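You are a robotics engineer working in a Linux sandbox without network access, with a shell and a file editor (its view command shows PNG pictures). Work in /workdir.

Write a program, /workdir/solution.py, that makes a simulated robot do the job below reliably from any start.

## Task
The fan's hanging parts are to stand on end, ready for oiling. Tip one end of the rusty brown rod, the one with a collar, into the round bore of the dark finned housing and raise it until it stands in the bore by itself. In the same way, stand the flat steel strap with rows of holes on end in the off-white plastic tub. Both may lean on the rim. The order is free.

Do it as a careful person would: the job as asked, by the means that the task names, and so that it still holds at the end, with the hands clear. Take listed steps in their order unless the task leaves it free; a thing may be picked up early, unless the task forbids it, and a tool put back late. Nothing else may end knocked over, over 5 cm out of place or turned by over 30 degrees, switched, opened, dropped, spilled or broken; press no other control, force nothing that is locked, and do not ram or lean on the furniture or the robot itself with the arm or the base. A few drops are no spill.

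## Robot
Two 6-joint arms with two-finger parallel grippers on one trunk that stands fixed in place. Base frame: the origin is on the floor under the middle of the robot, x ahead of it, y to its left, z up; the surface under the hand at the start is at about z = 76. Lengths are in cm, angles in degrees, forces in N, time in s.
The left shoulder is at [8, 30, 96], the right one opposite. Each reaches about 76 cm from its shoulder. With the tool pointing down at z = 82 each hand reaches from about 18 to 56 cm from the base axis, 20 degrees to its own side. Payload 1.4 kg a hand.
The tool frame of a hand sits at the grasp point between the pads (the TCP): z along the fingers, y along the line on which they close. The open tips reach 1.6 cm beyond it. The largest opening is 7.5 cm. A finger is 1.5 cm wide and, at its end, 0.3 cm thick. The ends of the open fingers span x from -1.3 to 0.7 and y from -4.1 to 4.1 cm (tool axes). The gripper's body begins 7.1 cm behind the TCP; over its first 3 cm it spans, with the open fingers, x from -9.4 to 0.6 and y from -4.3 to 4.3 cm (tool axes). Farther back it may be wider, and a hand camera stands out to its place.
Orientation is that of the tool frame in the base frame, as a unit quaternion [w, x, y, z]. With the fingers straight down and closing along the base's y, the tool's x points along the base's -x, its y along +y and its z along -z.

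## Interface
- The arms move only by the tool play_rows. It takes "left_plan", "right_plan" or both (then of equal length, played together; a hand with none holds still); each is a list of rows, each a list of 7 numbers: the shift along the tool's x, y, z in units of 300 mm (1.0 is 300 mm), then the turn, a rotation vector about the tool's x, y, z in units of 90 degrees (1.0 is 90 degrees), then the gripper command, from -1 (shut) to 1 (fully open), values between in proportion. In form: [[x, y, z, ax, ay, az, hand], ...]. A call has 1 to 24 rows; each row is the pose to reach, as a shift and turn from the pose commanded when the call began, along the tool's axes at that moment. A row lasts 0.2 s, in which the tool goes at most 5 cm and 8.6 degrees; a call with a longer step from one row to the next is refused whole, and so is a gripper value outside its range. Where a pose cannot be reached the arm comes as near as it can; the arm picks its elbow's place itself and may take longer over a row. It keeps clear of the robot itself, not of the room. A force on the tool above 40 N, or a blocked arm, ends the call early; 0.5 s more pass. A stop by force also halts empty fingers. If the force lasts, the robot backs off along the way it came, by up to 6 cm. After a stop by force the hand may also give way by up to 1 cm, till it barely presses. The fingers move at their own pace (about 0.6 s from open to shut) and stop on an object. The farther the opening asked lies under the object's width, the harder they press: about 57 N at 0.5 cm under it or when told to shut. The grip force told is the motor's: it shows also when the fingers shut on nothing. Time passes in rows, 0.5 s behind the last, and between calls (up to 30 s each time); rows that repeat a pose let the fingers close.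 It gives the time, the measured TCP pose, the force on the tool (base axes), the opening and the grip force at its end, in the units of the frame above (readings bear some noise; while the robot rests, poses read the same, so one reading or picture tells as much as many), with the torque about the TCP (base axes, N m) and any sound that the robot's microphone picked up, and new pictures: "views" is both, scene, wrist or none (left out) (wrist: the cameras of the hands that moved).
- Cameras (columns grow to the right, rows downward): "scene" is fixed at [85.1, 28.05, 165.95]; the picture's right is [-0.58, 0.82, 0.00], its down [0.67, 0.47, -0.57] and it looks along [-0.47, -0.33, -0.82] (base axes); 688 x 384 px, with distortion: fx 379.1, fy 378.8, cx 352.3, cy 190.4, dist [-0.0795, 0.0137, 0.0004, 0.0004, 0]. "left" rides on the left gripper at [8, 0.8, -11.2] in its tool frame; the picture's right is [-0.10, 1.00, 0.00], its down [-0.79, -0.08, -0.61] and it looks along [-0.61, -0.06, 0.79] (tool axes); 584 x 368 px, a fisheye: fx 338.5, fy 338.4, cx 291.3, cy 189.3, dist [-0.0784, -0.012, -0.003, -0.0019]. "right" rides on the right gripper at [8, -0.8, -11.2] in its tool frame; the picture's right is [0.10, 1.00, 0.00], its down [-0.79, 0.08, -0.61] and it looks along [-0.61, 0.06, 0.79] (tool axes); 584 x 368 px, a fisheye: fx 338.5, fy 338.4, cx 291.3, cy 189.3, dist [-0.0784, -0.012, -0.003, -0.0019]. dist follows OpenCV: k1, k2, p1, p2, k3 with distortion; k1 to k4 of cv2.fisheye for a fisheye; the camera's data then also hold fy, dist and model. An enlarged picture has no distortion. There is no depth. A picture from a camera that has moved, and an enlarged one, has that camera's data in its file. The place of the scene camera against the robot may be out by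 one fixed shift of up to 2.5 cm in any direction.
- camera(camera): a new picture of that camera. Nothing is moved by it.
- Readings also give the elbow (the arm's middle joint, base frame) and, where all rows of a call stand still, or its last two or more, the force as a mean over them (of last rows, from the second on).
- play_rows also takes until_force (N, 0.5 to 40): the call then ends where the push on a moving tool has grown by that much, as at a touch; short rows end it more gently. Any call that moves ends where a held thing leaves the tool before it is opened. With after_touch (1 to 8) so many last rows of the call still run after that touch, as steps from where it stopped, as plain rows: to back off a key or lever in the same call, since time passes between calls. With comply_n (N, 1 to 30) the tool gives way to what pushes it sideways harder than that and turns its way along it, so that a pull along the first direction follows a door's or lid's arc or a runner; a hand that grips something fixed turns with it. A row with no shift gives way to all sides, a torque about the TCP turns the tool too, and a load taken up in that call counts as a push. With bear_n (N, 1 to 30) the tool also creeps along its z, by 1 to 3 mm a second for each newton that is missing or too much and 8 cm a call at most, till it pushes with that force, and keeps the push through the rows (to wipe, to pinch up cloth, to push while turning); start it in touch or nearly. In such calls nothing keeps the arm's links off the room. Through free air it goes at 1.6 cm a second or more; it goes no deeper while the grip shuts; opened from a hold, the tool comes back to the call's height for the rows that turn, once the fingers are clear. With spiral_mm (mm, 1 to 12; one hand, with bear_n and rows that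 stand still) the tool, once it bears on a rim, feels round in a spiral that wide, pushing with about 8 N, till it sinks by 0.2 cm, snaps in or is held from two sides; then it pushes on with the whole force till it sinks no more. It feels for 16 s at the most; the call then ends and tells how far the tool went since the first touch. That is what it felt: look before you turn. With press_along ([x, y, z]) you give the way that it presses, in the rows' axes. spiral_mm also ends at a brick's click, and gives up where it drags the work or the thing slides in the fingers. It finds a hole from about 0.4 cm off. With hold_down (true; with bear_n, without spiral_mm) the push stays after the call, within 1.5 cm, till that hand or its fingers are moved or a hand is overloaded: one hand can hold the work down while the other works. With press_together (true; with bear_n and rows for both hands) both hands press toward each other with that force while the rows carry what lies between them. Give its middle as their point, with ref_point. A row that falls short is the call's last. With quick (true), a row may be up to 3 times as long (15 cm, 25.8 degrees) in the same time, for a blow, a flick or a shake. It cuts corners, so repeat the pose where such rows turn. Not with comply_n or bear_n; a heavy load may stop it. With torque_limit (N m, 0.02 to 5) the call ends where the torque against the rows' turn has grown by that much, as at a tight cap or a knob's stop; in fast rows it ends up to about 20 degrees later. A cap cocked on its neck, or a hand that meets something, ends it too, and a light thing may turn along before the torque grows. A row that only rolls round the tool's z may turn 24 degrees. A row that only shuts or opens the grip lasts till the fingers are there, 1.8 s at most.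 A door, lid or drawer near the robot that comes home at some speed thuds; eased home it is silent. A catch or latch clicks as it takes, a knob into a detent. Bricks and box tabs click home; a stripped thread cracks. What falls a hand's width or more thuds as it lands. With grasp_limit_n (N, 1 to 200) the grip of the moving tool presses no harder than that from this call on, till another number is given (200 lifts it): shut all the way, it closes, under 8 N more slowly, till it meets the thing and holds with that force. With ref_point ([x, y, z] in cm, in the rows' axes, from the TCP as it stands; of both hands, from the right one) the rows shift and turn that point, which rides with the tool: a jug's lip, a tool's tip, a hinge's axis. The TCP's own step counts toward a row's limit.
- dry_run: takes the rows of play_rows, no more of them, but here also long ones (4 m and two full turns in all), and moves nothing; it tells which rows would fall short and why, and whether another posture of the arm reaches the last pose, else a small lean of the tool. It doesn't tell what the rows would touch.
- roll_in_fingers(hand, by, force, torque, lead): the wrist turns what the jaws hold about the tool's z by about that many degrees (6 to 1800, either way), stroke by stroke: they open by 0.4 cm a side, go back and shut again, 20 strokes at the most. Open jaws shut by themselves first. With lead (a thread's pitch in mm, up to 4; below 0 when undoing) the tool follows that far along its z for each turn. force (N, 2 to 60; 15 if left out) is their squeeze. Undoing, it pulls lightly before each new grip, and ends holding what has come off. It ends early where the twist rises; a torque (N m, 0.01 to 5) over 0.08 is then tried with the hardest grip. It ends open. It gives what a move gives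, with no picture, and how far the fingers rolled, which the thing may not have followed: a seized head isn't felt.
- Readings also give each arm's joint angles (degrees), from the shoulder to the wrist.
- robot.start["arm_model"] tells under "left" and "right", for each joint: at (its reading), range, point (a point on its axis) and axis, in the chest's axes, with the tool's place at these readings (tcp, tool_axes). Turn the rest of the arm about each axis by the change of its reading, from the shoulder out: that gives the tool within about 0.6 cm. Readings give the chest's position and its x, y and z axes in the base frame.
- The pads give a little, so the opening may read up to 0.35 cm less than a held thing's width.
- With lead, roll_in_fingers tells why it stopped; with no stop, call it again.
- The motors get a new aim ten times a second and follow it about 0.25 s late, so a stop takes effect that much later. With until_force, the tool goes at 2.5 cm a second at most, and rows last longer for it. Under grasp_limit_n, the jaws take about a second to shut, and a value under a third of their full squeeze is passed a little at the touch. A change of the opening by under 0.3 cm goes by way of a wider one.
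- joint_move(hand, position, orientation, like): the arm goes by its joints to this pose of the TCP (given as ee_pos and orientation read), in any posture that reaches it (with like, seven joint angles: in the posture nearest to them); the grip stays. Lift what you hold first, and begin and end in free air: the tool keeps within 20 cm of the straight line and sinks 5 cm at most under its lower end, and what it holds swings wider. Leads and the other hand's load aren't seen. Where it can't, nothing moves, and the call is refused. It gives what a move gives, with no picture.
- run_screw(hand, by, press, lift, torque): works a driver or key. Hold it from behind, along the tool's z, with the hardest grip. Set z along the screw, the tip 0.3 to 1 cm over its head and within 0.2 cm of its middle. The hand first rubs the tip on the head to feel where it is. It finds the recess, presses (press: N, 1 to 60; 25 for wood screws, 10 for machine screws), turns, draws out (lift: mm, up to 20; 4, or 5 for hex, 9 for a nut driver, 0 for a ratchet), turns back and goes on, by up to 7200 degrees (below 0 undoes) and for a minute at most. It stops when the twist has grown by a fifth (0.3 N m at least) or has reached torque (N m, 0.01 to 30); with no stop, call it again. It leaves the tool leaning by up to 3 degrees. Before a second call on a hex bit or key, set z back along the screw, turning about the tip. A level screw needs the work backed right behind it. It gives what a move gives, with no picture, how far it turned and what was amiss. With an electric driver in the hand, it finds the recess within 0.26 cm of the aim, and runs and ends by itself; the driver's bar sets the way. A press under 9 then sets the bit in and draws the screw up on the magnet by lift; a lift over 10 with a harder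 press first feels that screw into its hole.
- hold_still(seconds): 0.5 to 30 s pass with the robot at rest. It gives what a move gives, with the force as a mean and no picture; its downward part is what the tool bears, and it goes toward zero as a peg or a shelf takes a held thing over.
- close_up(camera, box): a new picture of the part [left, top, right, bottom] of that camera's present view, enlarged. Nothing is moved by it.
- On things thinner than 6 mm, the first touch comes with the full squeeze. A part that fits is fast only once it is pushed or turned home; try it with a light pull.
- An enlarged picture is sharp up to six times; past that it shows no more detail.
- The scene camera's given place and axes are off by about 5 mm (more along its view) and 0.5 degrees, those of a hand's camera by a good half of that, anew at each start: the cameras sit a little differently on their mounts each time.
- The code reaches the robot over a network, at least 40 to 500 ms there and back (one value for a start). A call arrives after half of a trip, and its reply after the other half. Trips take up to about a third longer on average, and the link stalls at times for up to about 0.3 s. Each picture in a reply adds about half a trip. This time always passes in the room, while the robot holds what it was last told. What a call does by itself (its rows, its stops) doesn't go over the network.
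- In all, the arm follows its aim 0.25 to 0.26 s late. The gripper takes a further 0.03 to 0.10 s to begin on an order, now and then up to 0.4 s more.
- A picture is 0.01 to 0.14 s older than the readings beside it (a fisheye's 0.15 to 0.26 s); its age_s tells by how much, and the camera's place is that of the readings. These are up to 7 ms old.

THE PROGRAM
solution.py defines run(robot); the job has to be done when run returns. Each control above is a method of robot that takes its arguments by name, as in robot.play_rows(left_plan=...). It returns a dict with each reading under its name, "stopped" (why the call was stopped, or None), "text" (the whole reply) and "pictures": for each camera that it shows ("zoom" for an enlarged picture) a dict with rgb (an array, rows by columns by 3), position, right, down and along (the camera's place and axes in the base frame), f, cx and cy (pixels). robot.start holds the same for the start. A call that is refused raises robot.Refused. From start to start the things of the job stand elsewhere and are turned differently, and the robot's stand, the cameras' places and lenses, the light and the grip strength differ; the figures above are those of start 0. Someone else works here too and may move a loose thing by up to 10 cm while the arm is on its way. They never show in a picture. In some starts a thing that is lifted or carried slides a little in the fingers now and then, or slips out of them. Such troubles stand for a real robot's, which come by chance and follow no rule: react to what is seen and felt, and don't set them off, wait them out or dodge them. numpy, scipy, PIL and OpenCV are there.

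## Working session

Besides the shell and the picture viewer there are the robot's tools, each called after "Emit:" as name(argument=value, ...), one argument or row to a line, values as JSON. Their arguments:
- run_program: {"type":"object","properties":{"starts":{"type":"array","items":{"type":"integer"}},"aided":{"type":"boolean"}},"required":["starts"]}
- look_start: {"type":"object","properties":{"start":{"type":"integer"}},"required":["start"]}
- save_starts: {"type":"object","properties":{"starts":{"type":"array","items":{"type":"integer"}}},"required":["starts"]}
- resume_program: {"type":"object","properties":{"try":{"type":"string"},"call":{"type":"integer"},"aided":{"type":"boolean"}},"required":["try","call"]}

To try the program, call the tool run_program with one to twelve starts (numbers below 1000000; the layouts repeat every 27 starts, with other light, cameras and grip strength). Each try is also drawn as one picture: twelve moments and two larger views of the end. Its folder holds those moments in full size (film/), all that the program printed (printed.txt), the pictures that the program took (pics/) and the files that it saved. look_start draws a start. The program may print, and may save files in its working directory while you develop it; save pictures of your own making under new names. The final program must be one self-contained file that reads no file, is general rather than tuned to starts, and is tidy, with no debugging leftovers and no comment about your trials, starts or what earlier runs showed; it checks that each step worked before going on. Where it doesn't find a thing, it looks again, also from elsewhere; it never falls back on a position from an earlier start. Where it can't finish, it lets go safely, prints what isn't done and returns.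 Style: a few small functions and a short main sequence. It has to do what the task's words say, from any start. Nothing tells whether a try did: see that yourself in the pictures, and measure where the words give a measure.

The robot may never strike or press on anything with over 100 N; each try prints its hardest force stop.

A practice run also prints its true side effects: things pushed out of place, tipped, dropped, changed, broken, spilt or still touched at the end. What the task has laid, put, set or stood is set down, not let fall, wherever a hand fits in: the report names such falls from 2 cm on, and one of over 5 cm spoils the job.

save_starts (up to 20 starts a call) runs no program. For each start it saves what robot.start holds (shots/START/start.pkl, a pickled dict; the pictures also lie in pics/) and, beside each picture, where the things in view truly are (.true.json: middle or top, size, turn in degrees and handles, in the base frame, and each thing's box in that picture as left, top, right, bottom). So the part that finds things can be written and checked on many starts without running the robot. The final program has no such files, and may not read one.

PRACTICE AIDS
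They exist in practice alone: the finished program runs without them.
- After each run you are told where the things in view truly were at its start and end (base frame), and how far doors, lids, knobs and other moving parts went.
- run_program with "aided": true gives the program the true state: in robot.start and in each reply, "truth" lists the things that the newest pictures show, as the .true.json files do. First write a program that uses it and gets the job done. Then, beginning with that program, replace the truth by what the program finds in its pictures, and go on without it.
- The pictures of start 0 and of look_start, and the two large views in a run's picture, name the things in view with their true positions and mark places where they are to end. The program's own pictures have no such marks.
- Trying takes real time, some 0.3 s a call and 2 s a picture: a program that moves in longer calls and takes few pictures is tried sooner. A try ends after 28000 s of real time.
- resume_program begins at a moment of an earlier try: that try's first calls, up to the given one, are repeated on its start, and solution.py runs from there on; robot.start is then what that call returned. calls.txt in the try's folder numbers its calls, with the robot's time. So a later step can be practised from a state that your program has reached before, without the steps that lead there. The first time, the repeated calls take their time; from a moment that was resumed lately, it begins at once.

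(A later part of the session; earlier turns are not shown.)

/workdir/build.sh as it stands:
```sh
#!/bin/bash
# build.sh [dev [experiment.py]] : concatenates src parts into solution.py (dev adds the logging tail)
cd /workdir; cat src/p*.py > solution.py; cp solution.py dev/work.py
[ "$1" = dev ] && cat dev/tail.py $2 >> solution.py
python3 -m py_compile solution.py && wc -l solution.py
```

```bash
cd /workdir; cat src/p6*.py; cat dev/tail.py; cat lg.sh
```

```text
# ---------------------------------------------------------------- looking

LOOKOUTS = ((-5, 0), (-50, 0), (-15, -110), (5, 110), (40, 0))
PARKED = 85


def go(world, arm, tool):
    """Swing to a tool pose through free air; the other arm gets out of the way first."""
    park(world, world.arms["left" if arm.hand == "right" else "right"])
    arm.swing(route(world, arm, inverse(arm.hand, tool)[0]))


def park(world, arm):
    if np.abs(arm.angles() - lookout(arm.hand, PARKED)).max() > 10:
        arm.swing(route(world, arm, lookout(arm.hand, PARKED)))


def raise_hands(world):
    for arm in world.arms.values():
        arm.move(shift(z=10) @ arm.pose())


def locate(world, views, thing):
    """A thing's pose anywhere on the bench, or None."""
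    fit, pose = find(views, thing, shift(z=thing.z), WORKSPACE, lambda points: -1.0 * (lookup(world.off_bench, points) > 14))
    found = fit > thing.least_fit
    if thing in VESSEL and fit < 0.7:
        lying = shown(views, thing, pose[None])[0] + 0.2 if found else 0
        stood = standing(views, thing, world.places[VESSEL[thing]]) if VESSEL[thing] in world.places else 0
        better, fallen = find_fallen(views, thing, lambda points: (lookup(world.off_bench, points) < 14) & (world.room(points)[0] > -1))
        if better > max(0.25, lying, stood) and not world.in_vessel(thing, fallen):
            found, pose = True, fallen
    if found:
        return collar_first(views, pose) if thing is ROD else pose


def survey(world, turn):
    """Look over the bench with all cameras, find the job's things and chart the rest."""
    views = []
    for arm in world.arms.values():
        for q in [lookout(arm.hand, outward + turn, roll) for outward, roll in LOOKOUTS] + [lookout(arm.hand, PARKED)]:
            if arm_room(world, arm.hand, q, OPEN, (), True)[0] > 4:
                arm.opening = SHUT
                go(world, arm, forward(arm.hand, q))
                views.append(world.snap(arm.hand))
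    views += world.tiles()
    world.views, world.matches = [], []
    world.register(views, rough=True)
    world.outline_bench()
    for thing, vessel in VESSEL.items():
        for wanted in (vessel, thing) if thing not in world.stood else ():
            world.places.pop(wanted, None)
            pose = locate(world, views, wanted)
            if pose is not None:
                world.places[wanted] = pose
    world.chart(views)


def look_again(world, thing, arm=None):
    """Look for a thing near its known place with the scene camera, and the arm's. Returns how far it has moved, or None."""
    known = world.places[thing]
    views = world.zoom_on(known, thing.half_length + 17)
    if arm:
        views.append(world.snap(arm.hand))
        world.register(views)
    if propped(thing, known):
        return 0
    fit, pose = find(views, thing, known, square(12), nearness(known, 0.006))
    moved = apart(thing, pose, known)
    if fit > thing.least_fit * (0.7 if moved < 2.5 and arm else 1):
        world.places[thing] = pose
        return moved


def look_at_load(world, arm):
    """Learn from the hand's camera how the load now sits in the fingers. Returns how far it has swung since the last look."""
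    check_hold(arm)
    load, known = arm.load, arm.load.swing
    if not load.aslant:
        swing = known + swung(world.snap(arm.hand), load.thing, arm.reading() @ inv(load.tool) @ shift(x=-load.offset))
        load.swing = swing * np.clip((swing - 4) / 10, 0, 1)    # small readings are mostly noise
    return abs(load.swing - known)


def standing(views, thing, place):
    """How well the views show the thing on end in its vessel, whichever way it leans."""
    vessel = VESSEL[thing]
    leaning, tilt = grid(range(0, 360, 10), np.linspace(0, np.degrees(np.arctan2(2 * vessel.play, vessel.depth)), 12)).reshape(-1, 2).T
    return refine(views, thing, Stand(thing, leaning, leaning, tilt, tilt).pose(place, 0), vessel.depth - 1)[0]


def check_standing(world, thing):
    """See that the thing stands in its vessel; where the scene camera leaves doubt, a hand's looks from up to three sides."""
    place, bearings, views = world.places[VESSEL[thing]], [], []
    arm = world.arms["left" if place[1, 3] > 0 else "right"]
    world.stood.discard(thing)
    while not any(standing([view], thing, place) > 0.35 for view in views + world.zoom_on(place, 22)):
        if len(bearings) == 3:
            raise Trouble(f"the {thing.name} is not seen standing in the {VESSEL[thing].name}")
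        tool, bearing = vantage(world, arm, origin(place), bearings)
        bearings.append(bearing)
        arm.opening = SHUT
        go(world, arm, tool)
        views = [world.snap(arm.hand)]
        world.register(views)
    world.stood.add(thing)


# ---------------------------------------------------------------- handling

def check_hold(arm):
    if not arm.holding():
        raise Slip(f"the {arm.hand} hand does not hold the {arm.load.thing.name}")


def approach(world, arm, grasp):
    """Bring the fingers close over a lying thing. False if it is no longer where the grasp was planned."""
    thing, arm.opening = grasp.thing, grasp.opening
    go(world, arm, grasp_pose(world, grasp) @ shift(z=-HOVER))
    for height in (HOVER, HOVER / 2):
        arm.settle(grasp_pose(world, grasp) @ shift(z=-height))
        moved = look_again(world, thing, arm)
        if moved is None:
            raise Trouble(f"the {thing.name} is no longer seen")
        if moved > 2.5:
            return False
    arm.settle(grasp_pose(world, grasp) @ shift(z=-HOVER / 2))
    return True


def nudge(world, arm, grasp, spot):
    """Push a thing by its end along the bench."""
    start, touching = world.places[grasp.thing], replace(grasp, flat=shift(x=2.2) @ grasp.flat)
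    arm.settle(grasp.on(start))
    for place in between(start, spot, np.linspace(0, 1, 7)):
        arm.move(touching.on(place))
    arm.move(shift(z=HOVER) @ grasp.on(spot))
    world.places[grasp.thing] = spot


def touch(world, arm, grasp):
    """Lower the fingers until they bear lightly on the bench or the thing. Returns how far short of the plan that is."""
    thing = grasp.thing
    tool, place = grasp_pose(world, grasp), world.places[thing]
    height = arm.sink(lambda height: tool @ shift(z=-height), HOVER / 2, place[:3, 2], -0.7 if propped(thing, place) else -6)
    if height > 1.5:
        raise Trouble(f"the fingers met something over the {thing.name}")
    arm.relax(1 - 12 / max(arm.read("contact_force")[2], 12))
    return height


def pick(world, arm, grasp):
    short = touch(world, arm, grasp) * propped(grasp.thing, world.places[grasp.thing])
    arm.grip(0)
    arm.load = replace(grasp, flat=grasp.flat @ shift(z=-short))
    check_hold(arm)


def lift(world, arm):
    """Raise the load until all of it is clear of the bench and the vessels."""
    for _ in range(3):
        if world.room(outline(arm.load, arm.pose()), [arm.load.thing], True)[0].min() > 3.5:
            return
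        arm.move(shift(z=HOVER + 1) @ arm.pose())
        look_at_load(world, arm)


def release(arm, width, back):
    arm.relax()
    arm.load = None
    arm.grip(width)
    arm.move(arm.pose() @ shift(z=-back))


def slide(world, arm, grasp, spot):
    """Draw a thing along the bench, gripped or under the fingertips."""
    start = world.places[grasp.thing]
    (touch if grasp.pushing else pick)(world, arm, grasp)
    level = shift(z=arm.pose()[2, 3] + (0 if grasp.pushing else 0.4) - grasp.on(start)[2, 3])
    for place in between(start, spot, np.linspace(0, 1, int(apart(grasp.thing, start, spot) / 2) + 2)):
        arm.move(level @ grasp.on(place))
    release(arm, grasp.opening, HOVER)
    world.places[grasp.thing] = spot


def put_down(world, arm, spot):
    """Carry the load to the spot and lay it on the bench; an end that hangs low touches first and is pushed back up."""
    load, tool = arm.load, arm.load.on(spot)
    height = HOVER + load.thing.z - outline(load, tool)[:, 2].min()
    go(world, arm, shift(z=height) @ tool)
    arm.settle(shift(z=height) @ tool)
    check_hold(arm)
    height = arm.sink(lambda height: shift(z=height) @ tool, height)
    if height > 1.2:
        arm.grip(2 * load.thing.half_width - 0.1)
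        arm.relax()
        arm.sink(lambda height: shift(z=height) @ tool, arm.pose()[2, 3] - tool[2, 3])
    release(arm, load.opening, HOVER)
    world.places[load.thing] = spot


def hover(world, arm):
    """Bring the load's foot over the vessel, looking until neither has moved. Returns the way in."""
    vessel, glanced = VESSEL[arm.load.thing], False
    for _ in range(5):
        cost, stand = best_stand(world, arm.load)
        if cost >= IMPOSSIBLE:
            break
        go(world, arm, stand.pose(world.places[vessel], vessel.depth + 6) @ arm.load.tool)
        moved, turned = look_again(world, vessel), look_at_load(world, arm)
        if moved is None and not glanced:
            go(world, arm, vantage(world, arm, origin(world.places[vessel]))[0])
            glanced = True
            if look_again(world, vessel, arm) is None:
                raise Trouble(f"the {vessel.name} is no longer seen")
        elif (moved or 0) < 2.5 and turned < 7:
            return stand
    raise Trouble(f"the {arm.load.thing.name} is not brought over the {vessel.name}")


def insert(world, arm):
    """Tip the load's foot into its vessel, raise it while it goes down to the floor, and let go."""
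    thing, stand = arm.load.thing, hover(world, arm)
    vessel = VESSEL[thing]
    top = vessel.depth + 5

    def tool_at(height):
        return stand.pose(world.places[vessel], height) @ arm.load.tool

    arm.settle(tool_at(top))
    check_hold(arm)
    if arm.sink(tool_at, top) > vessel.depth - 3.5:
        raise Trouble(f"the {thing.name} does not go into the {vessel.name}")
    leave_standing(world, arm)


def leave_standing(world, arm):
    check_hold(arm)
    del world.places[arm.load.thing]
    release(arm, 2 * arm.load.thing.half_width + 2.4, 12)


def set_down(world, arm):
    """Be rid of a raised load: in its vessel if it is well inside, or else on the bench."""
    tool = arm.pose()
    if world.in_vessel(arm.load.thing, tool @ inv(arm.load.tool)):
        arm.sink(lambda height: shift(z=height - 10) @ tool, 10)
        leave_standing(world, arm)
    else:
        lift(world, arm)
        put_down(world, arm, resting_place(world, arm.load))


def let_go(world, arm):
    """After trouble: set down what the hand has raised, open the fingers and draw clear."""
    for _ in range(3):
        try:
            if arm.holding() and arm.pose()[2, 3] > TABLE + 4:
                set_down(world, arm)
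            elif arm.load or arm.pose()[2, 3] < TABLE + HOVER:
                release(arm, max(arm.read("gripper_width"), 5), HOVER)
            return
        except (Trouble, world.robot.Refused) as trouble:
            print(trouble)


# ---------------------------------------------------------------- the job

def handle(world, arm, grasp, spot):
    """Take a thing to the spot, or with none into its vessel."""
    if not approach(world, arm, grasp):
        return
    if grasp.pushing and grasp.thing is ROD:
        return nudge(world, arm, grasp, spot)
    if slides(world, grasp):
        return slide(world, arm, grasp, spot)
    pick(world, arm, grasp)
    lift(world, arm)
    if spot is None:
        insert(world, arm)
    else:
        put_down(world, arm, spot)


def stand_up(world, thing):
    """Move a lying thing about until one hand can take it to its vessel, and stand it there."""
    if VESSEL[thing] not in world.places:
        raise Trouble(f"the {VESSEL[thing].name} is not found")
    for _ in range(7):
        if thing not in world.places:
            return check_standing(world, thing)
        grasp, spot = plan(world, thing)
        arm = world.arms[grasp.hand]
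        try:
            handle(world, arm, grasp, spot)
        except Trouble as trouble:
            world.setbacks[thing, grasp.hand, grasp.turned, grasp.offset] += 0.5 if isinstance(trouble, Slip) else 3
            raise
    raise Trouble(f"the {thing.name} could not be brought within reach")


def attempt(world, step, *arguments):
    """Whether a step went through; if not, the hands let go safely."""
    try:
        step(world, *arguments)
        return True
    except (Trouble, world.robot.Refused) as trouble:
        print(trouble)
        world.patience -= 0.4 if isinstance(trouble, Slip) else 1
        for arm in world.arms.values():
            let_go(world, arm)
        return False


def run(robot):
    world, surveyed = World(robot), False
    attempt(world, raise_hands)
    turns = itertools.cycle((0, 12, -12, 6, -6))
    while world.patience > 0 and world.stood != set(VESSEL):
        for thing in [thing for thing in VESSEL if thing not in world.stood]:
            surveyed = (surveyed or attempt(world, survey, next(turns))) and attempt(world, stand_up, thing)
        if world.stood == set(VESSEL):
            surveyed = all(attempt(world, check_standing, thing) for thing in VESSEL)
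    for arm in world.arms.values():
        attempt(world, park, arm)
    for thing, vessel in VESSEL.items():
        print(f"{'Done' if thing in world.stood else 'NOT done'}: the {thing.name} in the {vessel.name}.")


# ======== development only
import pickle as _pk, time as _time, traceback as _tb, warnings as _wa
_log = open('log.txt', 'w', buffering=1)
np.set_printoptions(suppress=True, linewidth=200, precision=1)
_S = {}
def L(*a): print('%3d %5.0fs' % (_S['r'].n, _S['r'].t), *a, file=_log)
class _Rec:
    def __init__(s, robot): s.r = robot; s.start = robot.start; s.Refused = robot.Refused; s.n = 0; s.t = 0; s.aided = 'truth' in robot.start; s.truth = []
    def __getattr__(s, n):
        def f(**k):
            try: r = getattr(s.r, n)(**k)
            except s.Refused as e: L('STOPPED refused', n, e); raise
            s.n += 1; s.t = r.get('t', s.t); s.truth = (r.get('truth') or []) if r.get('pictures') else []
            if r.get('stopped'): L('STOPPED', n, r['stopped'][:70], [(r.get(h + '_gripper_width'), r.get(h + '_grasp_force')) for h in SIDE], [x for x in r['text'].split('\n') if 'thud' in x])
            else: [L('TEXT', x[:200]) for x in r['text'].split('\n') if any(w in x for w in ('short', 'sound', 'thud', 'heard'))]
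            return r
        return f
_KEY = {'rod': 'down-rod', 'strap': 'strap', 'tub': 'plastic tub', 'housing': 'bore'}
def _truth(thing):
    r = _S['r']
    if not r.aided: return None
    for cam in (None, 'scene', 'left', 'right'):
        for t in r.camera(camera=cam).get('truth', []) if cam else r.truth:
            if _KEY[thing.name] in t['name']: return t
def _ts(thing):
    t = _truth(thing)
    return '' if t is None else f"TRUE {np.array(t.get('centre', t.get('top')))} yaw {t.get('yaw')} tilt {t.get('tilt')} z {t.get('foot_top_z')}"
def _ps(p): return 'None' if p is None else f'{origin(p)} hd {heading(p):.0f} tilt {np.degrees(np.arcsin(-p[2, 0])):.0f}'
def _arm(a): return f"{a.hand[0]} w {a.read('gripper_width'):.2f} g {a.reply[a.hand + '_grasp_force']:.0f} F {np.array(a.reply[a.hand + '_contact_force'])} lag {to_twist(inv(a.aim) @ a.reading())[:3] @ a.aim[:3, :3].T}" + (f" q4 {(a.angles() - inverse(a.hand, a.aim)[0])[3]:.1f}/{sag(a.hand, a.angles(), a.load)[3]:.1f}" if a.load else '')
def _load(a): return '' if not a.load else f'| load {_ps(a.pose() @ inv(a.load.tool))} {_ts(a.load.thing)}'
def _wrap(owner, name, after=None, before=None):
    f = owner[name] if isinstance(owner, dict) else getattr(owner, name)
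    def g(*a, **k):
        if before: before(*a, **k)
        t = _time.process_time(); out = f(*a, **k); _S['dt'] = _time.process_time() - t
        if after: after(out, *a, **k)
        return out
    if isinstance(owner, dict): owner[name] = g
    else: setattr(owner, name, g)
def _gd(g):
    e = Rotation.from_matrix((spin('x', 180) @ g.flat)[:3, :3]).as_euler('XYZ', degrees=True)
    return f'{"PUSH "*g.pushing}{g.hand[0]} turn{g.turned} off{g.offset} side{e[0]:.0f} pitch{e[1]:.0f}'
def _after_plan(out, w, th):
    g, nx = out
    d = 'STAND' if nx is None else f"{'SLIDE' if slides(w, g) else 'RELAY'} -> {_ps(nx)}"
    L(f"PLAN {th.name} take {grasp_cost(w, g, w.places[th][None])[0] - g.cost:.1f} {_gd(g)} {d} ({_S['dt']:.0f}s)")
def _after_survey(out, w, *a):
    L(f"SURVEY ({_S['dt']:.0f}s) rss {__import__('resource').getrusage(0).ru_maxrss // 1000} errors", w.errors); _snap(w)
    for th, p in w.places.items(): L('   ', th.name, _ps(p), _ts(th))
    _S['k'] = _S.get('k', 0) + 1
    _pk.dump({k: v for k, v in w.__dict__.items() if k in ('errors', 'ceiling', 'off_bench', 'free')} | {'places': {t.name: p for t, p in w.places.items()}}, open(f"world{_S['k']}.pkl", 'wb'))
def _after_fit(out, views, th, frame, bounds, step, *a, **k): _S['score'] = out[0]
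_G = globals()
_wrap(_G, 'plan', _after_plan)
_wrap(_G, 'survey', _after_survey)
_wrap(_G, 'best_fit', _after_fit)
_wrap(_G, 'find', lambda out, v, th, f, b, *a: b is WORKSPACE and L(f"    find {th.name} {_S['score']:.2f}"))
_wrap(_G, 'find_fallen', lambda out, v, th, a: L(f'    fallen {th.name} {out[0]:.2f} {_ps(out[1])}'))
_wrap(_G, 'look_again', lambda out, w, th, a=None: L(f"  look {th.name} {_S['score']:.2f} moved {out and round(out, 1)} {_ps(w.places[th])} {'matches %d' % sum(m[0] == len(w.views) - 1 for m in w.matches) if a else ''} {_ts(th)}"))
_wrap(_G, 'hover', lambda st, w, a: L(f'  HOVER face{st.facing:.0f} lean{st.leaning - st.facing:.0f} tilt{st.entry_tilt:.0f}/{st.tilt:.0f} cost {best_stand(w, a.load)[0]:.1f} {_arm(a)}'))
def _after_standing(score, xs, th, p):
    x = xs[0]
    if len(xs) > 1: return L(f'    pooled standing {th.name} {score:.2f}')
    L(f'  STANDING {th.name} {x.camera} {score:.2f}', _ts(th))
    if score < 0.45:
        with _wa.catch_warnings():
            _wa.simplefilter('ignore')
            _pk.dump(([(x.camera, x.picture, x.pose, np.isnan(x.colour[..., 0]), np.nanmedian(x.picture['rgb'] / x.colour, (0, 1)))], th.name, p), open(f"stand{_S['r'].n}.pkl", 'wb'))
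_wrap(_G, 'standing', _after_standing)
_wrap(Arm, 'move', lambda out, a, g: _S.setdefault('tr', []).append('%.1f/%.1f/%.0f' % (a.pose()[2, 3] - TABLE, a.reading()[2, 3] - a.aim[2, 3], norm(a.read('contact_force')))))
_wrap(Arm, 'sink', lambda out, a, *r, **k: (L('  trace', *_S['tr'][-7:]), L(f'  sink -> {out:.1f} {_arm(a)} {_load(a)}')), lambda a, *r, **k: (_S.update(tr=[]), a.load and L(f'  before sink {_arm(a)} {_load(a)}')))
_wrap(Arm, 'grip', lambda out, a, w: w < a.read('gripper_width') - 0.3 and L(f'  grip {_arm(a)}'))
_wrap(_G, 'lift', lambda out, w, a, *r: L(f'  lifted {_arm(a)} {_load(a)}'))
_wrap(_G, 'release', lambda out, a, *r: L(f"  released {_arm(a)} {_ts(_S['th'])}" if _S['th'] else '  released'), lambda a, *r: (_S.update(th=a.load and a.load.thing),))
_wrap(_G, 'swung', lambda out, v, th, g: (L(f'  swung {th.name} {out:.1f}'), _pk.dump((v.picture, v.pose, th.name, g), open(f"held{_S['r'].n}.pkl", 'wb'))))
def print(*a, file=None, _p=print):
    _p(*a, file=file)
    if file is None: L('PRINT', *a)
class _P(_pk.Pickler):
    def persistent_id(s, o):
        if isinstance(o, Thing): return ('thing', o.name.upper())
        if isinstance(o, _Rec): return ('robot', 0)
        if isinstance(o, type) and _G.get(o.__name__) is o and o.__name__ in ('View', 'Arm', 'World', 'Grasp', 'Stand'): return ('class', o.__name__)
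        if isinstance(o, np.ndarray) and o.ndim == 3 and o.size > 1e5: return ('blank', o.shape)
class _U(_pk.Unpickler):
    def persistent_load(s, p): return _S['r'] if p[0] == 'robot' else np.zeros(p[1], np.uint8) if p[0] == 'blank' else _G[p[1]]
def _snap(w, *extra): _P(open(f"snap{_S['r'].n}.pkl", 'wb')).dump((w, *extra))
def _restore(run, n):
    _S['r'].n = n
    return _U(open(f'/workdir/runs/{run}/snap{n}.pkl', 'rb')).load()
_wrap(_G, 'pick', lambda out, w, a, g: _snap(w, a, g))
_wrap(_G, 'slide', lambda out, w, a, g, s: L('  slid', *_S['tr'][-9:], _ps(s), _ts(g.thing)))
_wrap(_G, 'nudge', lambda out, w, a, g, s: L('  nudged', *_S['tr'][-9:], _ps(s), _ts(g.thing)), lambda w, a, g, s: _snap(w, a, g, s))
_run = run
def run(robot):
    _S['r'] = robot = _Rec(robot)
    try:
        _run(robot)
    except Exception:
        L(_tb.format_exc())
    L('END rss %d MB' % (__import__('resource').getrusage(0).ru_maxrss / 1000))
#!/bin/bash
# lg.sh RUN [pattern] [width] [start]: logs of a run (at most 3 TEXT lines and 70 lines a start)
for d in $(ls -d /workdir/runs/$1_start${4:-*} | sort -t t -k3 -n); do echo "== $(basename $d)"; grep -E "${2:-.}" $d/log.txt | grep -v '^  File\|^    [a-z~^_]\|Traceback' | awk '/TEXT/{n++; if(n>3) next} {print}' | sed -E 's/^ *([0-9]+) +[0-9]+s +/\1 /; s/  +/ /g; s/\[ /[/g; s/; the commanded pose is now the measured one//; s/out of reach, approached as far as the arm can: //' | cut -c1-${3:-260} | head -70; done
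```

```bash
cd /workdir; ./build.sh dev
```

```text
1486 solution.py
```

Emit:
run_program(
  starts=[18,22,23,24,19,20],
  aided=true,
)

```text
start 18: the program ran to its end; ended at 793 s after 356 calls; force stops 0; side effects: none; picture: runs/047_start18/film.png
truly, at the start (base frame, cm): short rusty down-rod middle [17.4, 14.3, 77.4], turned -90.0 degrees; bore of the finned housing top [53.4, 55.5, 75.9], turned 135.0 degrees; slotted strap middle [17.9, 49.0, 76.2], turned -121.0 degrees; plastic tub middle [52.7, 6.0, 80.3], turned 158.0 degrees; parts tray middle [42.4, 28.3, 77.2], turned 135.0 degrees; slot insulating paper middle [57.4, 41.6, 76.0]; leather wallet middle [66.5, 36.4, 77.4], turned 121.0 degrees; finned motor housing middle [54.9, 57.0, 82.7], turned 135.0 degrees; thin screwdriver middle [35.0, 59.9, 76.6], turned -98.0 degrees; hexagonal pot middle [30.3, 67.7, 78.0], turned 141.0 degrees; oil can middle [81.0, -16.6, 85.3], turned 155.0 degrees; burnt fan stator middle [83.4, 31.1, 83.7], turned 155.0 degrees
truly, at the end (base frame, cm): short rusty down-rod middle [49.4, 55.2, 89.9], turned -168.0 degrees; slotted strap middle [57.5, 4.4, 83.3], turned -116.0 degrees; plastic tub middle [53.8, 5.9, 80.3], turned 157.0 degrees; grey fan top cover middle [6.1, 65.8, 83.3], turned 175.0 degrees; grey fan stator middle [6.1, 65.8, 85.3], turned 175.0 degrees; grey fan bottom cover middle [6.1, 65.8, 79.4], turned 175.0 degrees; notebook middle [5.7, 70.6, 76.8], turned 95.0 degrees; combination pliers middle [16.8, 68.2, 76.7], turned -99.0 degrees; combination pliers handle middle [18.5, 69.1, 76.7], turned to 0.0 degrees (shut 0.0, open 32.0); hexagonal pot middle [30.3, 67.7, 78.0], turned 141.0 degrees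; short screwdriver middle [22.8, 72.5, 77.0], turned -83.0 degrees; pin punch middle [14.8, 78.5, 76.4], turned -92.0 degrees; thin screwdriver middle [35.0, 59.9, 76.6], turned -98.0 degrees; steel scale pan middle [1.0, 85.3, 81.6], turned 135.0 degrees; wire scale middle [-5.7, 82.6, 77.7], turned 115.0 degrees; old capacitor middle [9.7, 86.2, 77.0], turned 107.0 degrees
truly, parts that move: combination pliers handle turns from 0 (shut) to 32 (open) degrees: 0 at the start, 0 to 0 on the way, 0 at the end; tare key slides from 0 (shut) to 2 (open) mm: -0 at the start, -0 to -0 on the way, -0 at the end
the left hand does not get to its goal
the fingers met something over the rod
the left hand does not hold the rod
stopped in row 1 (left hand): the held thing left the tool; the commanded pose is now the measured one
Done: the strap in the tub.
Done: the rod in the housing.

start 22: the program ran to its end; ended at 410 s after 186 calls; force stops 0; side effects: none; picture: runs/047_start22/film.png
truly, at the start (base frame, cm): short rusty down-rod middle [28.7, 6.2, 77.5], turned -59.0 degrees; bore of the finned housing top [49.9, 59.0, 75.9], turned 135.0 degrees; slotted strap middle [25.2, 41.4, 76.2], turned 139.0 degrees; plastic tub middle [49.6, 12.7, 80.3], turned 123.0 degrees; parts tray middle [38.9, 31.8, 77.2], turned 135.0 degrees; slot insulating paper middle [53.9, 45.1, 76.0]; leather wallet middle [63.0, 40.0, 77.4], turned 121.0 degrees; finned motor housing middle [51.4, 60.6, 82.7], turned 135.0 degrees; thin screwdriver middle [31.5, 63.4, 76.6], turned -98.0 degrees; oil can middle [77.5, -13.1, 85.3], turned 155.0 degrees; burnt fan stator middle [79.9, 34.6, 83.7], turned 155.0 degrees; burnt fan bottom cover middle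 [79.9, 34.6, 77.8], turned 155.0 degrees; hexagonal pot middle [26.7, 71.3, 78.0], turned 141.0 degrees
truly, at the end (base frame, cm): short rusty down-rod middle [51.0, 55.0, 91.2], turned -64.0 degrees; slotted strap middle [53.9, 11.2, 83.3], turned 77.0 degrees; plastic tub middle [50.1, 12.2, 80.3], turned 124.0 degrees; hexagonal pot middle [26.7, 71.3, 78.0], turned 141.0 degrees
truly, parts that move: combination pliers handle turns from 0 (shut) to 32 (open) degrees: 0 at the start, 0 to 0 on the way, 0 at the end
Done: the strap in the tub.
Done: the rod in the housing.

start 23: the program ran to its end; ended at 394 s after 203 calls; force stops 0; side effects: none; picture: runs/047_start23/film.png
truly, at the start (base frame, cm): short rusty down-rod middle [22.0, 11.8, 77.5], turned -92.0 degrees; slotted strap middle [16.8, 50.9, 76.2], turned 153.0 degrees; plastic tub middle [55.6, 8.6, 80.3], turned 11.0 degrees; parts tray middle [42.4, 28.3, 77.2], turned 135.0 degrees; slot insulating paper middle [57.4, 41.6, 76.0]; leather wallet middle [66.5, 36.4, 77.4], turned 121.0 degrees; finned motor housing middle [54.9, 57.0, 82.7], turned 135.0 degrees; thin screwdriver middle [35.0, 59.9, 76.6], turned -98.0 degrees; hexagonal pot middle [30.3, 67.7, 78.0], turned 141.0 degrees; oil can middle [81.0, -16.6, 85.3], turned 155.0 degrees; burnt fan stator middle [83.4, 31.1, 83.7], turned 155.0 degrees
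truly, at the end (base frame, cm): short rusty down-rod middle [49.5, 54.2, 91.2], turned -169.0 degrees; slotted strap middle [59.9, 7.9, 83.3], turned 78.0 degrees; plastic tub middle [56.0, 8.6, 80.3], turned 11.0 degrees; grey fan top cover middle [6.1, 65.8, 83.3], turned 175.0 degrees; grey fan stator middle [6.1, 65.8, 85.3], turned 175.0 degrees; grey fan bottom cover middle [6.1, 65.8, 79.4], turned 175.0 degrees; notebook middle [5.7, 70.6, 76.8], turned 95.0 degrees; combination pliers middle [16.8, 68.2, 76.7], turned -99.0 degrees; combination pliers handle middle [18.5, 69.1, 76.7], turned to 0.0 degrees (shut 0.0, open 32.0); hexagonal pot middle [30.3, 67.7, 78.0], turned 141.0 degrees; short screwdriver middle [22.8, 72.5, 77.0], turned -83.0 degrees; pin punch middle [14.8, 78.5, 76.4], turned -92.0 degrees; thin screwdriver middle [35.0, 59.9, 76.6], turned -98.0 degrees; steel scale pan middle [1.0, 85.3, 81.6], turned 135.0 degrees; wire scale middle [-5.7, 82.6, 77.7], turned 115.0 degrees; old capacitor middle [9.7, 86.2, 77.0], turned 107.0 degrees
truly, parts that move: combination pliers handle turns from 0 (shut) to 32 (open) degrees: 0 at the start, 0 to 0 on the way, 0 at the end; tare key slides from 0 (shut) to 2 (open) mm: -0 at the start, -0 to -0 on the way, -0 at the end
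Done: the strap in the tub.
Done: the rod in the housing.

start 24: the program ran to its end; ended at 1323 s after 554 calls; force stops 0; side effects: none; picture: runs/047_start24/film.png
truly, at the start (base frame, cm): short rusty down-rod middle [45.1, -6.9, 77.5], turned -101.0 degrees; bore of the finned housing top [78.1, 30.8, 75.9], turned 135.0 degrees; slotted strap middle [55.4, 12.7, 76.2], turned 136.0 degrees; plastic tub middle [80.5, -14.1, 80.3], turned -25.0 degrees; grey fan top cover middle [30.8, 41.0, 83.3], turned 175.0 degrees; grey fan stator middle [30.8, 41.0, 85.3], turned 175.0 degrees; grey fan bottom cover middle [30.8, 41.0, 79.4], turned 175.0 degrees; combination pliers middle [41.5, 43.4, 76.7], turned -99.0 degrees; combination pliers handle middle [43.3, 44.3, 76.7], turned to 0.0 degrees (shut 0.0, open 32.0); notebook middle [30.5, 45.9, 76.8], turned 95.0 degrees; hexagonal pot middle [55.0, 43.0, 78.0], turned 141.0 degrees; short screwdriver middle [47.6, 47.8, 77.0], turned -83.0 degrees; thin screwdriver middle [59.7, 35.1, 76.6], turned -98.0 degrees; pin punch middle [39.6, 53.7, 76.4], turned -92.0 degrees; old capacitor middle [34.5, 61.4, 77.0], turned 107.0 degrees; steel scale pan middle [25.7, 60.5, 81.6], turned 135.0 degrees
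truly, at the end (base frame, cm): short rusty down-rod middle [74.9, 33.0, 90.0], turned 155.0 degrees; slotted strap middle [80.0, -14.6, 81.6], turned -64.0 degrees; plastic tub middle [81.2, -14.0, 80.3], turned -25.0 degrees; tare key middle [10.3, 53.8, 78.1], slid to -0.0 (shut 0.0, open 0.2); wire scale middle [19.0, 57.9, 77.7], turned 115.0 degrees; steel scale pan middle [25.7, 60.5, 81.6], turned 135.0 degrees; fan canopy middle [14.3, 68.4, 78.5], turned 135.0 degrees; grey fan top cover middle [30.8, 41.0, 83.3], turned 175.0 degrees; bunch of burnt copper wire middle [29.2, 72.1, 87.9], turned -135.0 degrees; bunch of burnt copper wire middle [26.5, 74.7, 87.9], turned 135.0 degrees; grey fan stator middle [30.8, 41.0, 85.3], turned 175.0 degrees; grey fan bottom cover middle [30.8, 41.0, 79.4], turned 175.0 degrees; notebook middle [30.5, 45.9, 76.8], turned 95.0 degrees; winder crank middle [29.2, 75.0, 86.7], turned to 0.0 degrees (shut 0.0, open 360.0); bunch of burnt copper wire middle [31.9, 74.7, 87.9], turned -45.0 degrees; old capacitor middle [34.5, 61.4, 77.0], turned 107.0 degrees
truly, parts that move: combination pliers handle turns from 0 (shut) to 32 (open) degrees: 0 at the start, 0 to 0 on the way, 0 at the end; tare key slides from 0 (shut) to 2 (open) mm: -0 at the start, -0 to -0 on the way, -0 at the end; turn counter turns from 0 (shut) to 360 (open) degrees: 0 at the start, 0 to 0 on the way, 0 at the end; winder crank turns from 0 (shut) to 360 (open) degrees: 0 at the start, 0 to 0 on the way, 0 at the end
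stopped in row 13 (left hand): the held thing left the tool; the commanded pose is now the measured one
stopped in row 6 (right hand): the held thing left the tool; the commanded pose is now the measured one
stopped in row 24 (right hand): the held thing left the tool; the commanded pose is now the measured one
stopped in row 6 (left hand): the held thing left the tool; the commanded pose is now the measured one
Done: the strap in the tub.
Done: the rod in the housing.

start 19: the program ran to its end; ended at 547 s after 254 calls; force stops 0; side effects: none; picture: runs/047_start19/film.png
truly, at the start (base frame, cm): short rusty down-rod middle [36.0, 6.1, 77.5], turned 149.0 degrees; bore of the finned housing top [78.1, 37.8, 75.9], turned 135.0 degrees; slotted strap middle [62.2, 31.9, 76.2], turned 132.0 degrees; plastic tub middle [77.5, -8.9, 80.3], turned 153.0 degrees; grey fan top cover middle [30.8, 48.1, 83.3], turned 175.0 degrees; grey fan stator middle [30.8, 48.1, 85.3], turned 175.0 degrees; grey fan bottom cover middle [30.8, 48.1, 79.4], turned 175.0 degrees; combination pliers handle middle [43.3, 51.4, 76.7], turned to 0.0 degrees (shut 0.0, open 32.0); combination pliers middle [41.5, 50.5, 76.7], turned -99.0 degrees; notebook middle [30.5, 53.0, 76.8], turned 95.0 degrees; hexagonal pot middle [55.0, 50.1, 78.0], turned 141.0 degrees; thin screwdriver middle [59.7, 42.2, 76.6], turned -98.0 degrees; short screwdriver middle [47.6, 54.9, 77.0], turned -83.0 degrees; pin punch middle [39.6, 60.8, 76.4], turned -92.0 degrees; parts tray middle [67.2, 10.6, 77.2], turned 135.0 degrees; old capacitor middle [34.5, 68.5, 77.0], turned 107.0 degrees
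truly, at the end (base frame, cm): short rusty down-rod middle [74.4, 36.2, 91.2], turned -169.0 degrees; slotted strap middle [77.3, -8.9, 81.6], turned 104.0 degrees; plastic tub middle [78.6, -8.6, 80.3], turned 153.0 degrees; tare key middle [10.3, 60.9, 78.1], slid to -0.0 (shut 0.0, open 0.2); grey fan top cover middle [30.8, 48.1, 83.3], turned 175.0 degrees; wire scale middle [19.0, 65.0, 77.7], turned 115.0 degrees; grey fan stator middle [30.8, 48.1, 85.3], turned 175.0 degrees; steel scale pan middle [25.7, 67.6, 81.6], turned 135.0 degrees; grey fan bottom cover middle [30.8, 48.1, 79.4], turned 175.0 degrees; fan canopy middle [14.3, 75.5, 78.5], turned 135.0 degrees; notebook middle [30.5, 53.0, 76.8], turned 95.0 degrees; bunch of burnt copper wire middle [29.2, 79.2, 87.9], turned -135.0 degrees; bunch of burnt copper wire middle [26.5, 81.8, 87.9], turned 135.0 degrees; winder crank middle [29.2, 82.1, 86.7], turned to 0.0 degrees (shut 0.0, open 360.0); bunch of burnt copper wire middle [31.9, 81.8, 87.9], turned -45.0 degrees; old capacitor middle [34.5, 68.5, 77.0], turned 107.0 degrees
truly, parts that move: combination pliers handle turns from 0 (shut) to 32 (open) degrees: 0 at the start, 0 to 0 on the way, 0 at the end; tare key slides from 0 (shut) to 2 (open) mm: -0 at the start, -0 to -0 on the way, -0 at the end; turn counter turns from 0 (shut) to 360 (open) degrees: 0 at the start, 0 to 0 on the way, 0 at the end; winder crank turns from 0 (shut) to 360 (open) degrees: 0 at the start, 0 to 0 on the way, 0 at the end
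Done: the strap in the tub.
Done: the rod in the housing.

start 20: the program ran to its end; ended at 615 s after 277 calls; force stops 0; side effects: none; picture: runs/047_start20/film.png
truly, at the start (base frame, cm): short rusty down-rod middle [16.7, -18.8, 77.4], turned 152.0 degrees; bore of the finned housing top [62.6, -46.3, 75.9], turned 45.0 degrees; slotted strap middle [57.1, -11.9, 76.2], turned -108.0 degrees; plastic tub middle [26.6, -55.4, 80.3], turned -146.0 degrees; parts tray middle [35.4, -35.4, 77.2], turned 45.0 degrees; slot insulating paper middle [48.6, -50.3, 76.0]; finned motor housing middle [64.1, -47.9, 82.7], turned 45.0 degrees; leather wallet middle [43.5, -59.4, 77.4], turned 31.0 degrees; thin screwdriver middle [67.0, -27.9, 76.6], turned 172.0 degrees; hexagonal pot middle [74.8, -23.2, 78.0], turned 51.0 degrees; combination pliers handle middle [76.2, -11.5, 76.7], turned to 0.0 degrees (shut 0.0, open 32.0); combination pliers middle [75.3, -9.7, 76.7], turned 171.0 degrees; grey fan top cover middle [72.8, 1.0, 83.3], turned 85.0 degrees; grey fan stator middle [72.8, 1.0, 85.3], turned 85.0 degrees
truly, at the end (base frame, cm): short rusty down-rod middle [58.3, -45.9, 91.0], turned -178.0 degrees; bore of the finned housing top [62.6, -46.3, 75.9], turned 45.0 degrees; slotted strap middle [28.3, -59.6, 83.3], turned 12.0 degrees; plastic tub middle [27.0, -55.9, 80.3], turned -149.0 degrees; rewound fan stator middle [10.6, -74.2, 83.7], turned 115.0 degrees; rewound fan bottom cover middle [10.6, -74.2, 77.8], turned 115.0 degrees; oil can middle [-9.6, -73.9, 85.3], turned 65.0 degrees; parts tray middle [35.4, -35.4, 77.2], turned 45.0 degrees; leather wallet middle [43.5, -59.4, 77.4], turned 31.0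 degrees; burnt fan stator middle [38.2, -76.4, 83.7], turned 65.0 degrees
truly, parts that move: combination pliers handle turns from 0 (shut) to 32 (open) degrees: 0 at the start, 0 to 0 on the way, 0 at the end
Done: the strap in the tub.
Done: the rod in the housing.
```

```bash
cd /workdir; ./lg.sh 047 'PLAN|PRINT|STOPPED|HOVER|Error|slid|nudged' 170
```

```text
== 047_start18
35 PLAN strap take 0.0 l turn180 off4.7 side-0 pitch12 STAND (6s)
64 HOVER face152 lean180 tilt10/10 cost 0.8 l w 4.34 g 53 F [0.2 0.6 1.2] lag [-0.4 0.3 -0.6] q4 3.0/1.6
86 PLAN rod take 3.6 PUSH l turn180 off18.2 side-9 pitch0 SLIDE -> [21.4 6.4 77.4] hd 74 tilt -0 (7s)
102 PRINT the left hand does not get to its goal
134 PLAN rod take 3.9 PUSH l turn180 off18.2 side-18 pitch0 SLIDE -> [21.3 6.4 77.4] hd 74 tilt -0 (5s)
152 nudged 2.5/0.2/3 2.5/0.0/1 2.6/0.1/5 2.5/0.0/4 2.6/0.2/3 2.5/0.2/3 2.5/0.1/5 2.4/0.1/4 10.0/-0.4/3 [21.3 6.4 77.4] hd 74 tilt -0 TRUE [18.2 9. 77.3] yaw -102.0 tilt 3
152 PLAN rod take 3.8 l turn180 off5 side-0 pitch12 SLIDE -> [24. 32. 77.4] hd -92 tilt -0 (7s)
156 PLAN rod take 3.4 l turn180 off10 side-35 pitch-10 SLIDE -> [23.4 45.8 77.4] hd 94 tilt -0 (6s)
168 PRINT the fingers met something over the rod
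203 PLAN rod take 3.8 l turn180 off7 side-35 pitch12 SLIDE -> [24.6 25.8 77.4] hd 89 tilt -0 (4s)
236 slid 3.0/0.0/3 3.0/-0.2/6 3.0/-0.5/4 3.1/-0.7/5 3.0/-1.0/3 3.3/-1.0/4 3.4/-0.9/5 3.2/-0.9/4 9.2/-0.5/2 [24.6 25.8 77.4] hd 89 tilt -0 TRUE [24.1 25.3 77.3] yaw -93.0 
236 PLAN rod take 0.8 l turn0 off1 side-0 pitch12 STAND (4s)
258 PRINT the left hand does not hold the rod
259 STOPPED play_rows stopped in row 1 (left hand): the held thing left the tool; the comman [(0.02, 29.7), (0.29, 0.1)] []
260 PRINT stopped in row 1 (left hand): the held thing left the tool
296 PLAN rod take 0.4 l turn0 off3 side-0 pitch12 STAND (4s)
327 HOVER face-143 lean270 tilt9/9 cost 0.3 l w 2.20 g 54 F [-7.7 -4.3 -8.8] lag [-0.8 -0.4 -5.7] q4 6.8/5.8
356 PRINT Done: the strap in the tub.
356 PRINT Done: the rod in the housing.
== 047_start19
39 PLAN strap take 2.0 l turn180 off0 side-0 pitch-20 RELAY -> [36.5 20.7 76.4] hd -62 tilt -0 (8s)
90 PLAN strap take 3.6 r turn180 off4.7 side-0 pitch22 STAND (2s)
124 HOVER face-164 lean0 tilt10/10 cost 0.7 r w 4.35 g 50 F [-12.6 -3.2 -2.7] lag [-0.6 0.1 -2.1] q4 3.0/1.9
149 PLAN rod take 0.0 l turn180 off1 side-0 pitch0 RELAY -> [38.9 11.3 77.4] hd -105 tilt -0 (13s)
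193 PLAN rod take 0.0 l turn0 off1 side-0 pitch12 STAND (4s)
223 HOVER face-175 lean0 tilt9/9 cost 1.2 l w 2.17 g 50 F [-12.3 -1.2 -7.9] lag [-0. -0.3 -6.7] q4 6.8/6.2
254 PRINT Done: the strap in the tub.
254 PRINT Done: the rod in the housing.
== 047_start20
36 PLAN strap take 0.0 r turn180 off0 side-0 pitch-20 RELAY -> [51.4 -15.5 76.4] hd -61 tilt -0 (10s)
45 PLAN strap take 0.0 r turn180 off0 side-0 pitch-10 RELAY -> [50.3 -13.1 76.4] hd -43 tilt -0 (9s)
85 PLAN strap take 0.0 r turn0 off4.7 side-0 pitch12 STAND (3s)
111 HOVER face98 lean180 tilt10/10 cost 1.0 r w 4.34 g 50 F [1.5 -1.2 -0.5] lag [-0.1 0.4 -0.9] q4 1.9/1.2
133 PLAN rod take 0.6 r turn180 off5 side-0 pitch12 SLIDE -> [32. -13.1 77.4] hd 50 tilt -0 (7s)
174 slid 2.1/-0.8/5 2.0/-0.8/8 2.1/-0.8/7 2.1/-0.8/6 2.2/-0.7/6 2.2/-0.5/9 2.1/-0.5/8 2.1/-0.5/6 9.2/-0.7/4 [32. -13.1 77.4] hd 50 tilt -0 TRUE [32. -13.7 77.3] yaw -129.
174 PLAN rod take 0.0 r turn180 off1 side-0 pitch0 RELAY -> [37.8 -11.6 77.4] hd -47 tilt -0 (16s)
214 PLAN rod take 0.0 r turn0 off1 side-0 pitch12 STAND (4s)
246 HOVER face173 lean0 tilt9/9 cost 1.3 r w 2.19 g 51 F [-5.8 2.8 -5.5] lag [-0.4 -0. -5.8] q4 7.1/6.0
277 PRINT Done: the strap in the tub.
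277 PRINT Done: the rod in the housing.
== 047_start22
40 PLAN strap take 0.0 PUSH l turn180 off5.7 side-0 pitch0 SLIDE -> [25.4 46.4 76.4] hd 48 tilt -0 (11s)
64 slid 2.2/0.4/1 2.1/0.8/6 2.1/1.2/11 2.1/1.7/14 2.1/1.6/13 2.1/1.7/12 2.1/1.8/13 2.2/1.8/12 9.6/-0.6/3 [25.4 46.4 76.4] hd 48 tilt -0 TRUE [25.4 46.1 76.2] yaw 139.0 ti
64 PLAN strap take 0.2 l turn180 off4.7 side-0 pitch0 STAND (4s)
95 HOVER face168 lean180 tilt10/10 cost 0.8 l w 4.34 g 51 F [-0.3 0.1 0.5] lag [-0.5 -0.2 -1. ] q4 2.9/1.8
123 PLAN rod take 0.1 l turn0 off3 side-0 pitch12 STAND (5s)
157 HOVER face-157 lean90 tilt9/9 cost 0.3 l w 2.34 g 51 F [3.6 1.1 0.5] lag [-0.4 -0.3 -4.6] q4 6.6/5.8
186 PRINT Done: the strap in the tub.
186 PRINT Done: the rod in the housing.
== 047_start23
35 PLAN strap take 0.0 PUSH l turn0 off2 side7 pitch-19 SLIDE -> [27.8 40.6 76.4] hd 63 tilt -0 (10s)
64 slid 2.1/1.6/8 2.1/1.5/7 2.1/1.4/6 2.1/1.3/6 2.1/1.3/6 2.1/1.2/8 2.2/1.2/8 2.2/1.2/7 9.2/-0.5/5 [27.8 40.6 76.4] hd 63 tilt -0 TRUE [26.5 41.4 76.2] yaw 156.0 tilt 0 z
64 PLAN strap take 0.0 l turn180 off4.7 side-0 pitch0 STAND (4s)
87 HOVER face166 lean180 tilt10/10 cost 0.8 l w 4.29 g 60 F [4. -2.2 0.4] lag [-0.5 0.2 -1.2] q4 2.5/1.7
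109 PLAN rod take 0.9 l turn0 off-1.5 side18 pitch-10 RELAY -> [26. 13.8 77.4] hd 103 tilt -0 (6s)
147 PLAN rod take 0.0 l turn0 off1 side-0 pitch12 STAND (6s)
175 HOVER face-163 lean0 tilt9/9 cost 1.4 l w 2.22 g 60 F [0.5 -0.5 0.1] lag [-0.3 -0.1 -4.7] q4 7.1/6.0
203 PRINT Done: the strap in the tub.
203 PRINT Done: the rod in the housing.
== 047_start24
36 PLAN strap take 1.5 PUSH l turn180 off5.7 side13 pitch-15 SLIDE -> [56.3 18.2 76.4] hd 47 tilt -0 (9s)
59 slid 2.7/0.7/4 2.5/0.9/6 2.3/1.2/8 2.3/1.7/10 2.3/1.6/5 2.3/1.7/8 2.3/1.6/6 2.2/1.5/8 9.2/-0.6/9 [56.3 18.2 76.4] hd 47 tilt -0 TRUE [56.3 17. 76.2] yaw 140.0 tilt 0 z
59 PLAN strap take 2.3 l turn180 off0 side-0 pitch-10 RELAY -> [30.4 10. 76.4] hd -52 tilt -0 (9s)
83 STOPPED play_rows stopped in row 13 (left hand): the held thing left the tool; the comma [(0.02, 44.3), (0.48, 0.1)] []
84 PRINT stopped in row 13 (left hand): the held thing left the tool
121 PLAN rod take 0.0 r turn180 off1 side-0 pitch-10 RELAY -> [37.8 1.9 77.4] hd 100 tilt -0 (10s)
163 PLAN rod take 0.0 l turn0 off3 side-0 pitch0 STAND (3s)
195 HOVER face-179 lean315 tilt9/9 cost 0.4 l w 2.20 g 60 F [-17.7 -1.2 -9.6] lag [0.5 0.1 -7. ] q4 7.8/6.3
222 PLAN strap take 0.0 l turn180 off3.5 side-0 pitch0 RELAY -> [39.7 8.6 76.4] hd -14 tilt -0 (13s)
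263 PLAN strap take 0.1 r turn0 off4.7 side-0 pitch22 STAND (3s)
285 STOPPED play_rows stopped in row 6 (right hand): the held thing left the tool; the comma [(7.05, 0.1), (0.0, 46.5)] []
286 PRINT stopped in row 6 (right hand): the held thing left the tool
328 PLAN strap take 0.1 r turn0 off4.7 side-0 pitch22 STAND (3s)
351 STOPPED play_rows stopped in row 24 (right hand): the held thing left the tool; the comm [(0.37, 0.0), (0.0, 43.1)] []
352 PRINT stopped in row 24 (right hand): the held thing left the tool
394 PLAN strap take 1.7 l turn180 off-4 side-0 pitch-20 RELAY -> [49.1 -2.9 76.4] hd -88 tilt -0 (7s)
418 STOPPED play_rows stopped in row 6 (left hand): the held thing left the tool; the comman [(0.0, 44.1), (0.45, 0.0)] []
419 PRINT stopped in row 6 (left hand): the held thing left the tool
459 PLAN strap take 1.1 l turn180 off-4 side-0 pitch-20 RELAY -> [49.1 -2.9 76.4] hd -88 tilt -0 (6s)
499 PLAN strap take 0.1 r turn180 off4.7 side-0 pitch22 STAND (3s)
527 HOVER face-168 lean0 tilt24/10 cost 1.0 r w 4.36 g 59 F [-0.8 0.5 -0.2] lag [-0.4 0. -1.4] q4 2.9/2.1
554 PRINT Done: the strap in the tub.
554 PRINT Done: the rod in the housing.
```

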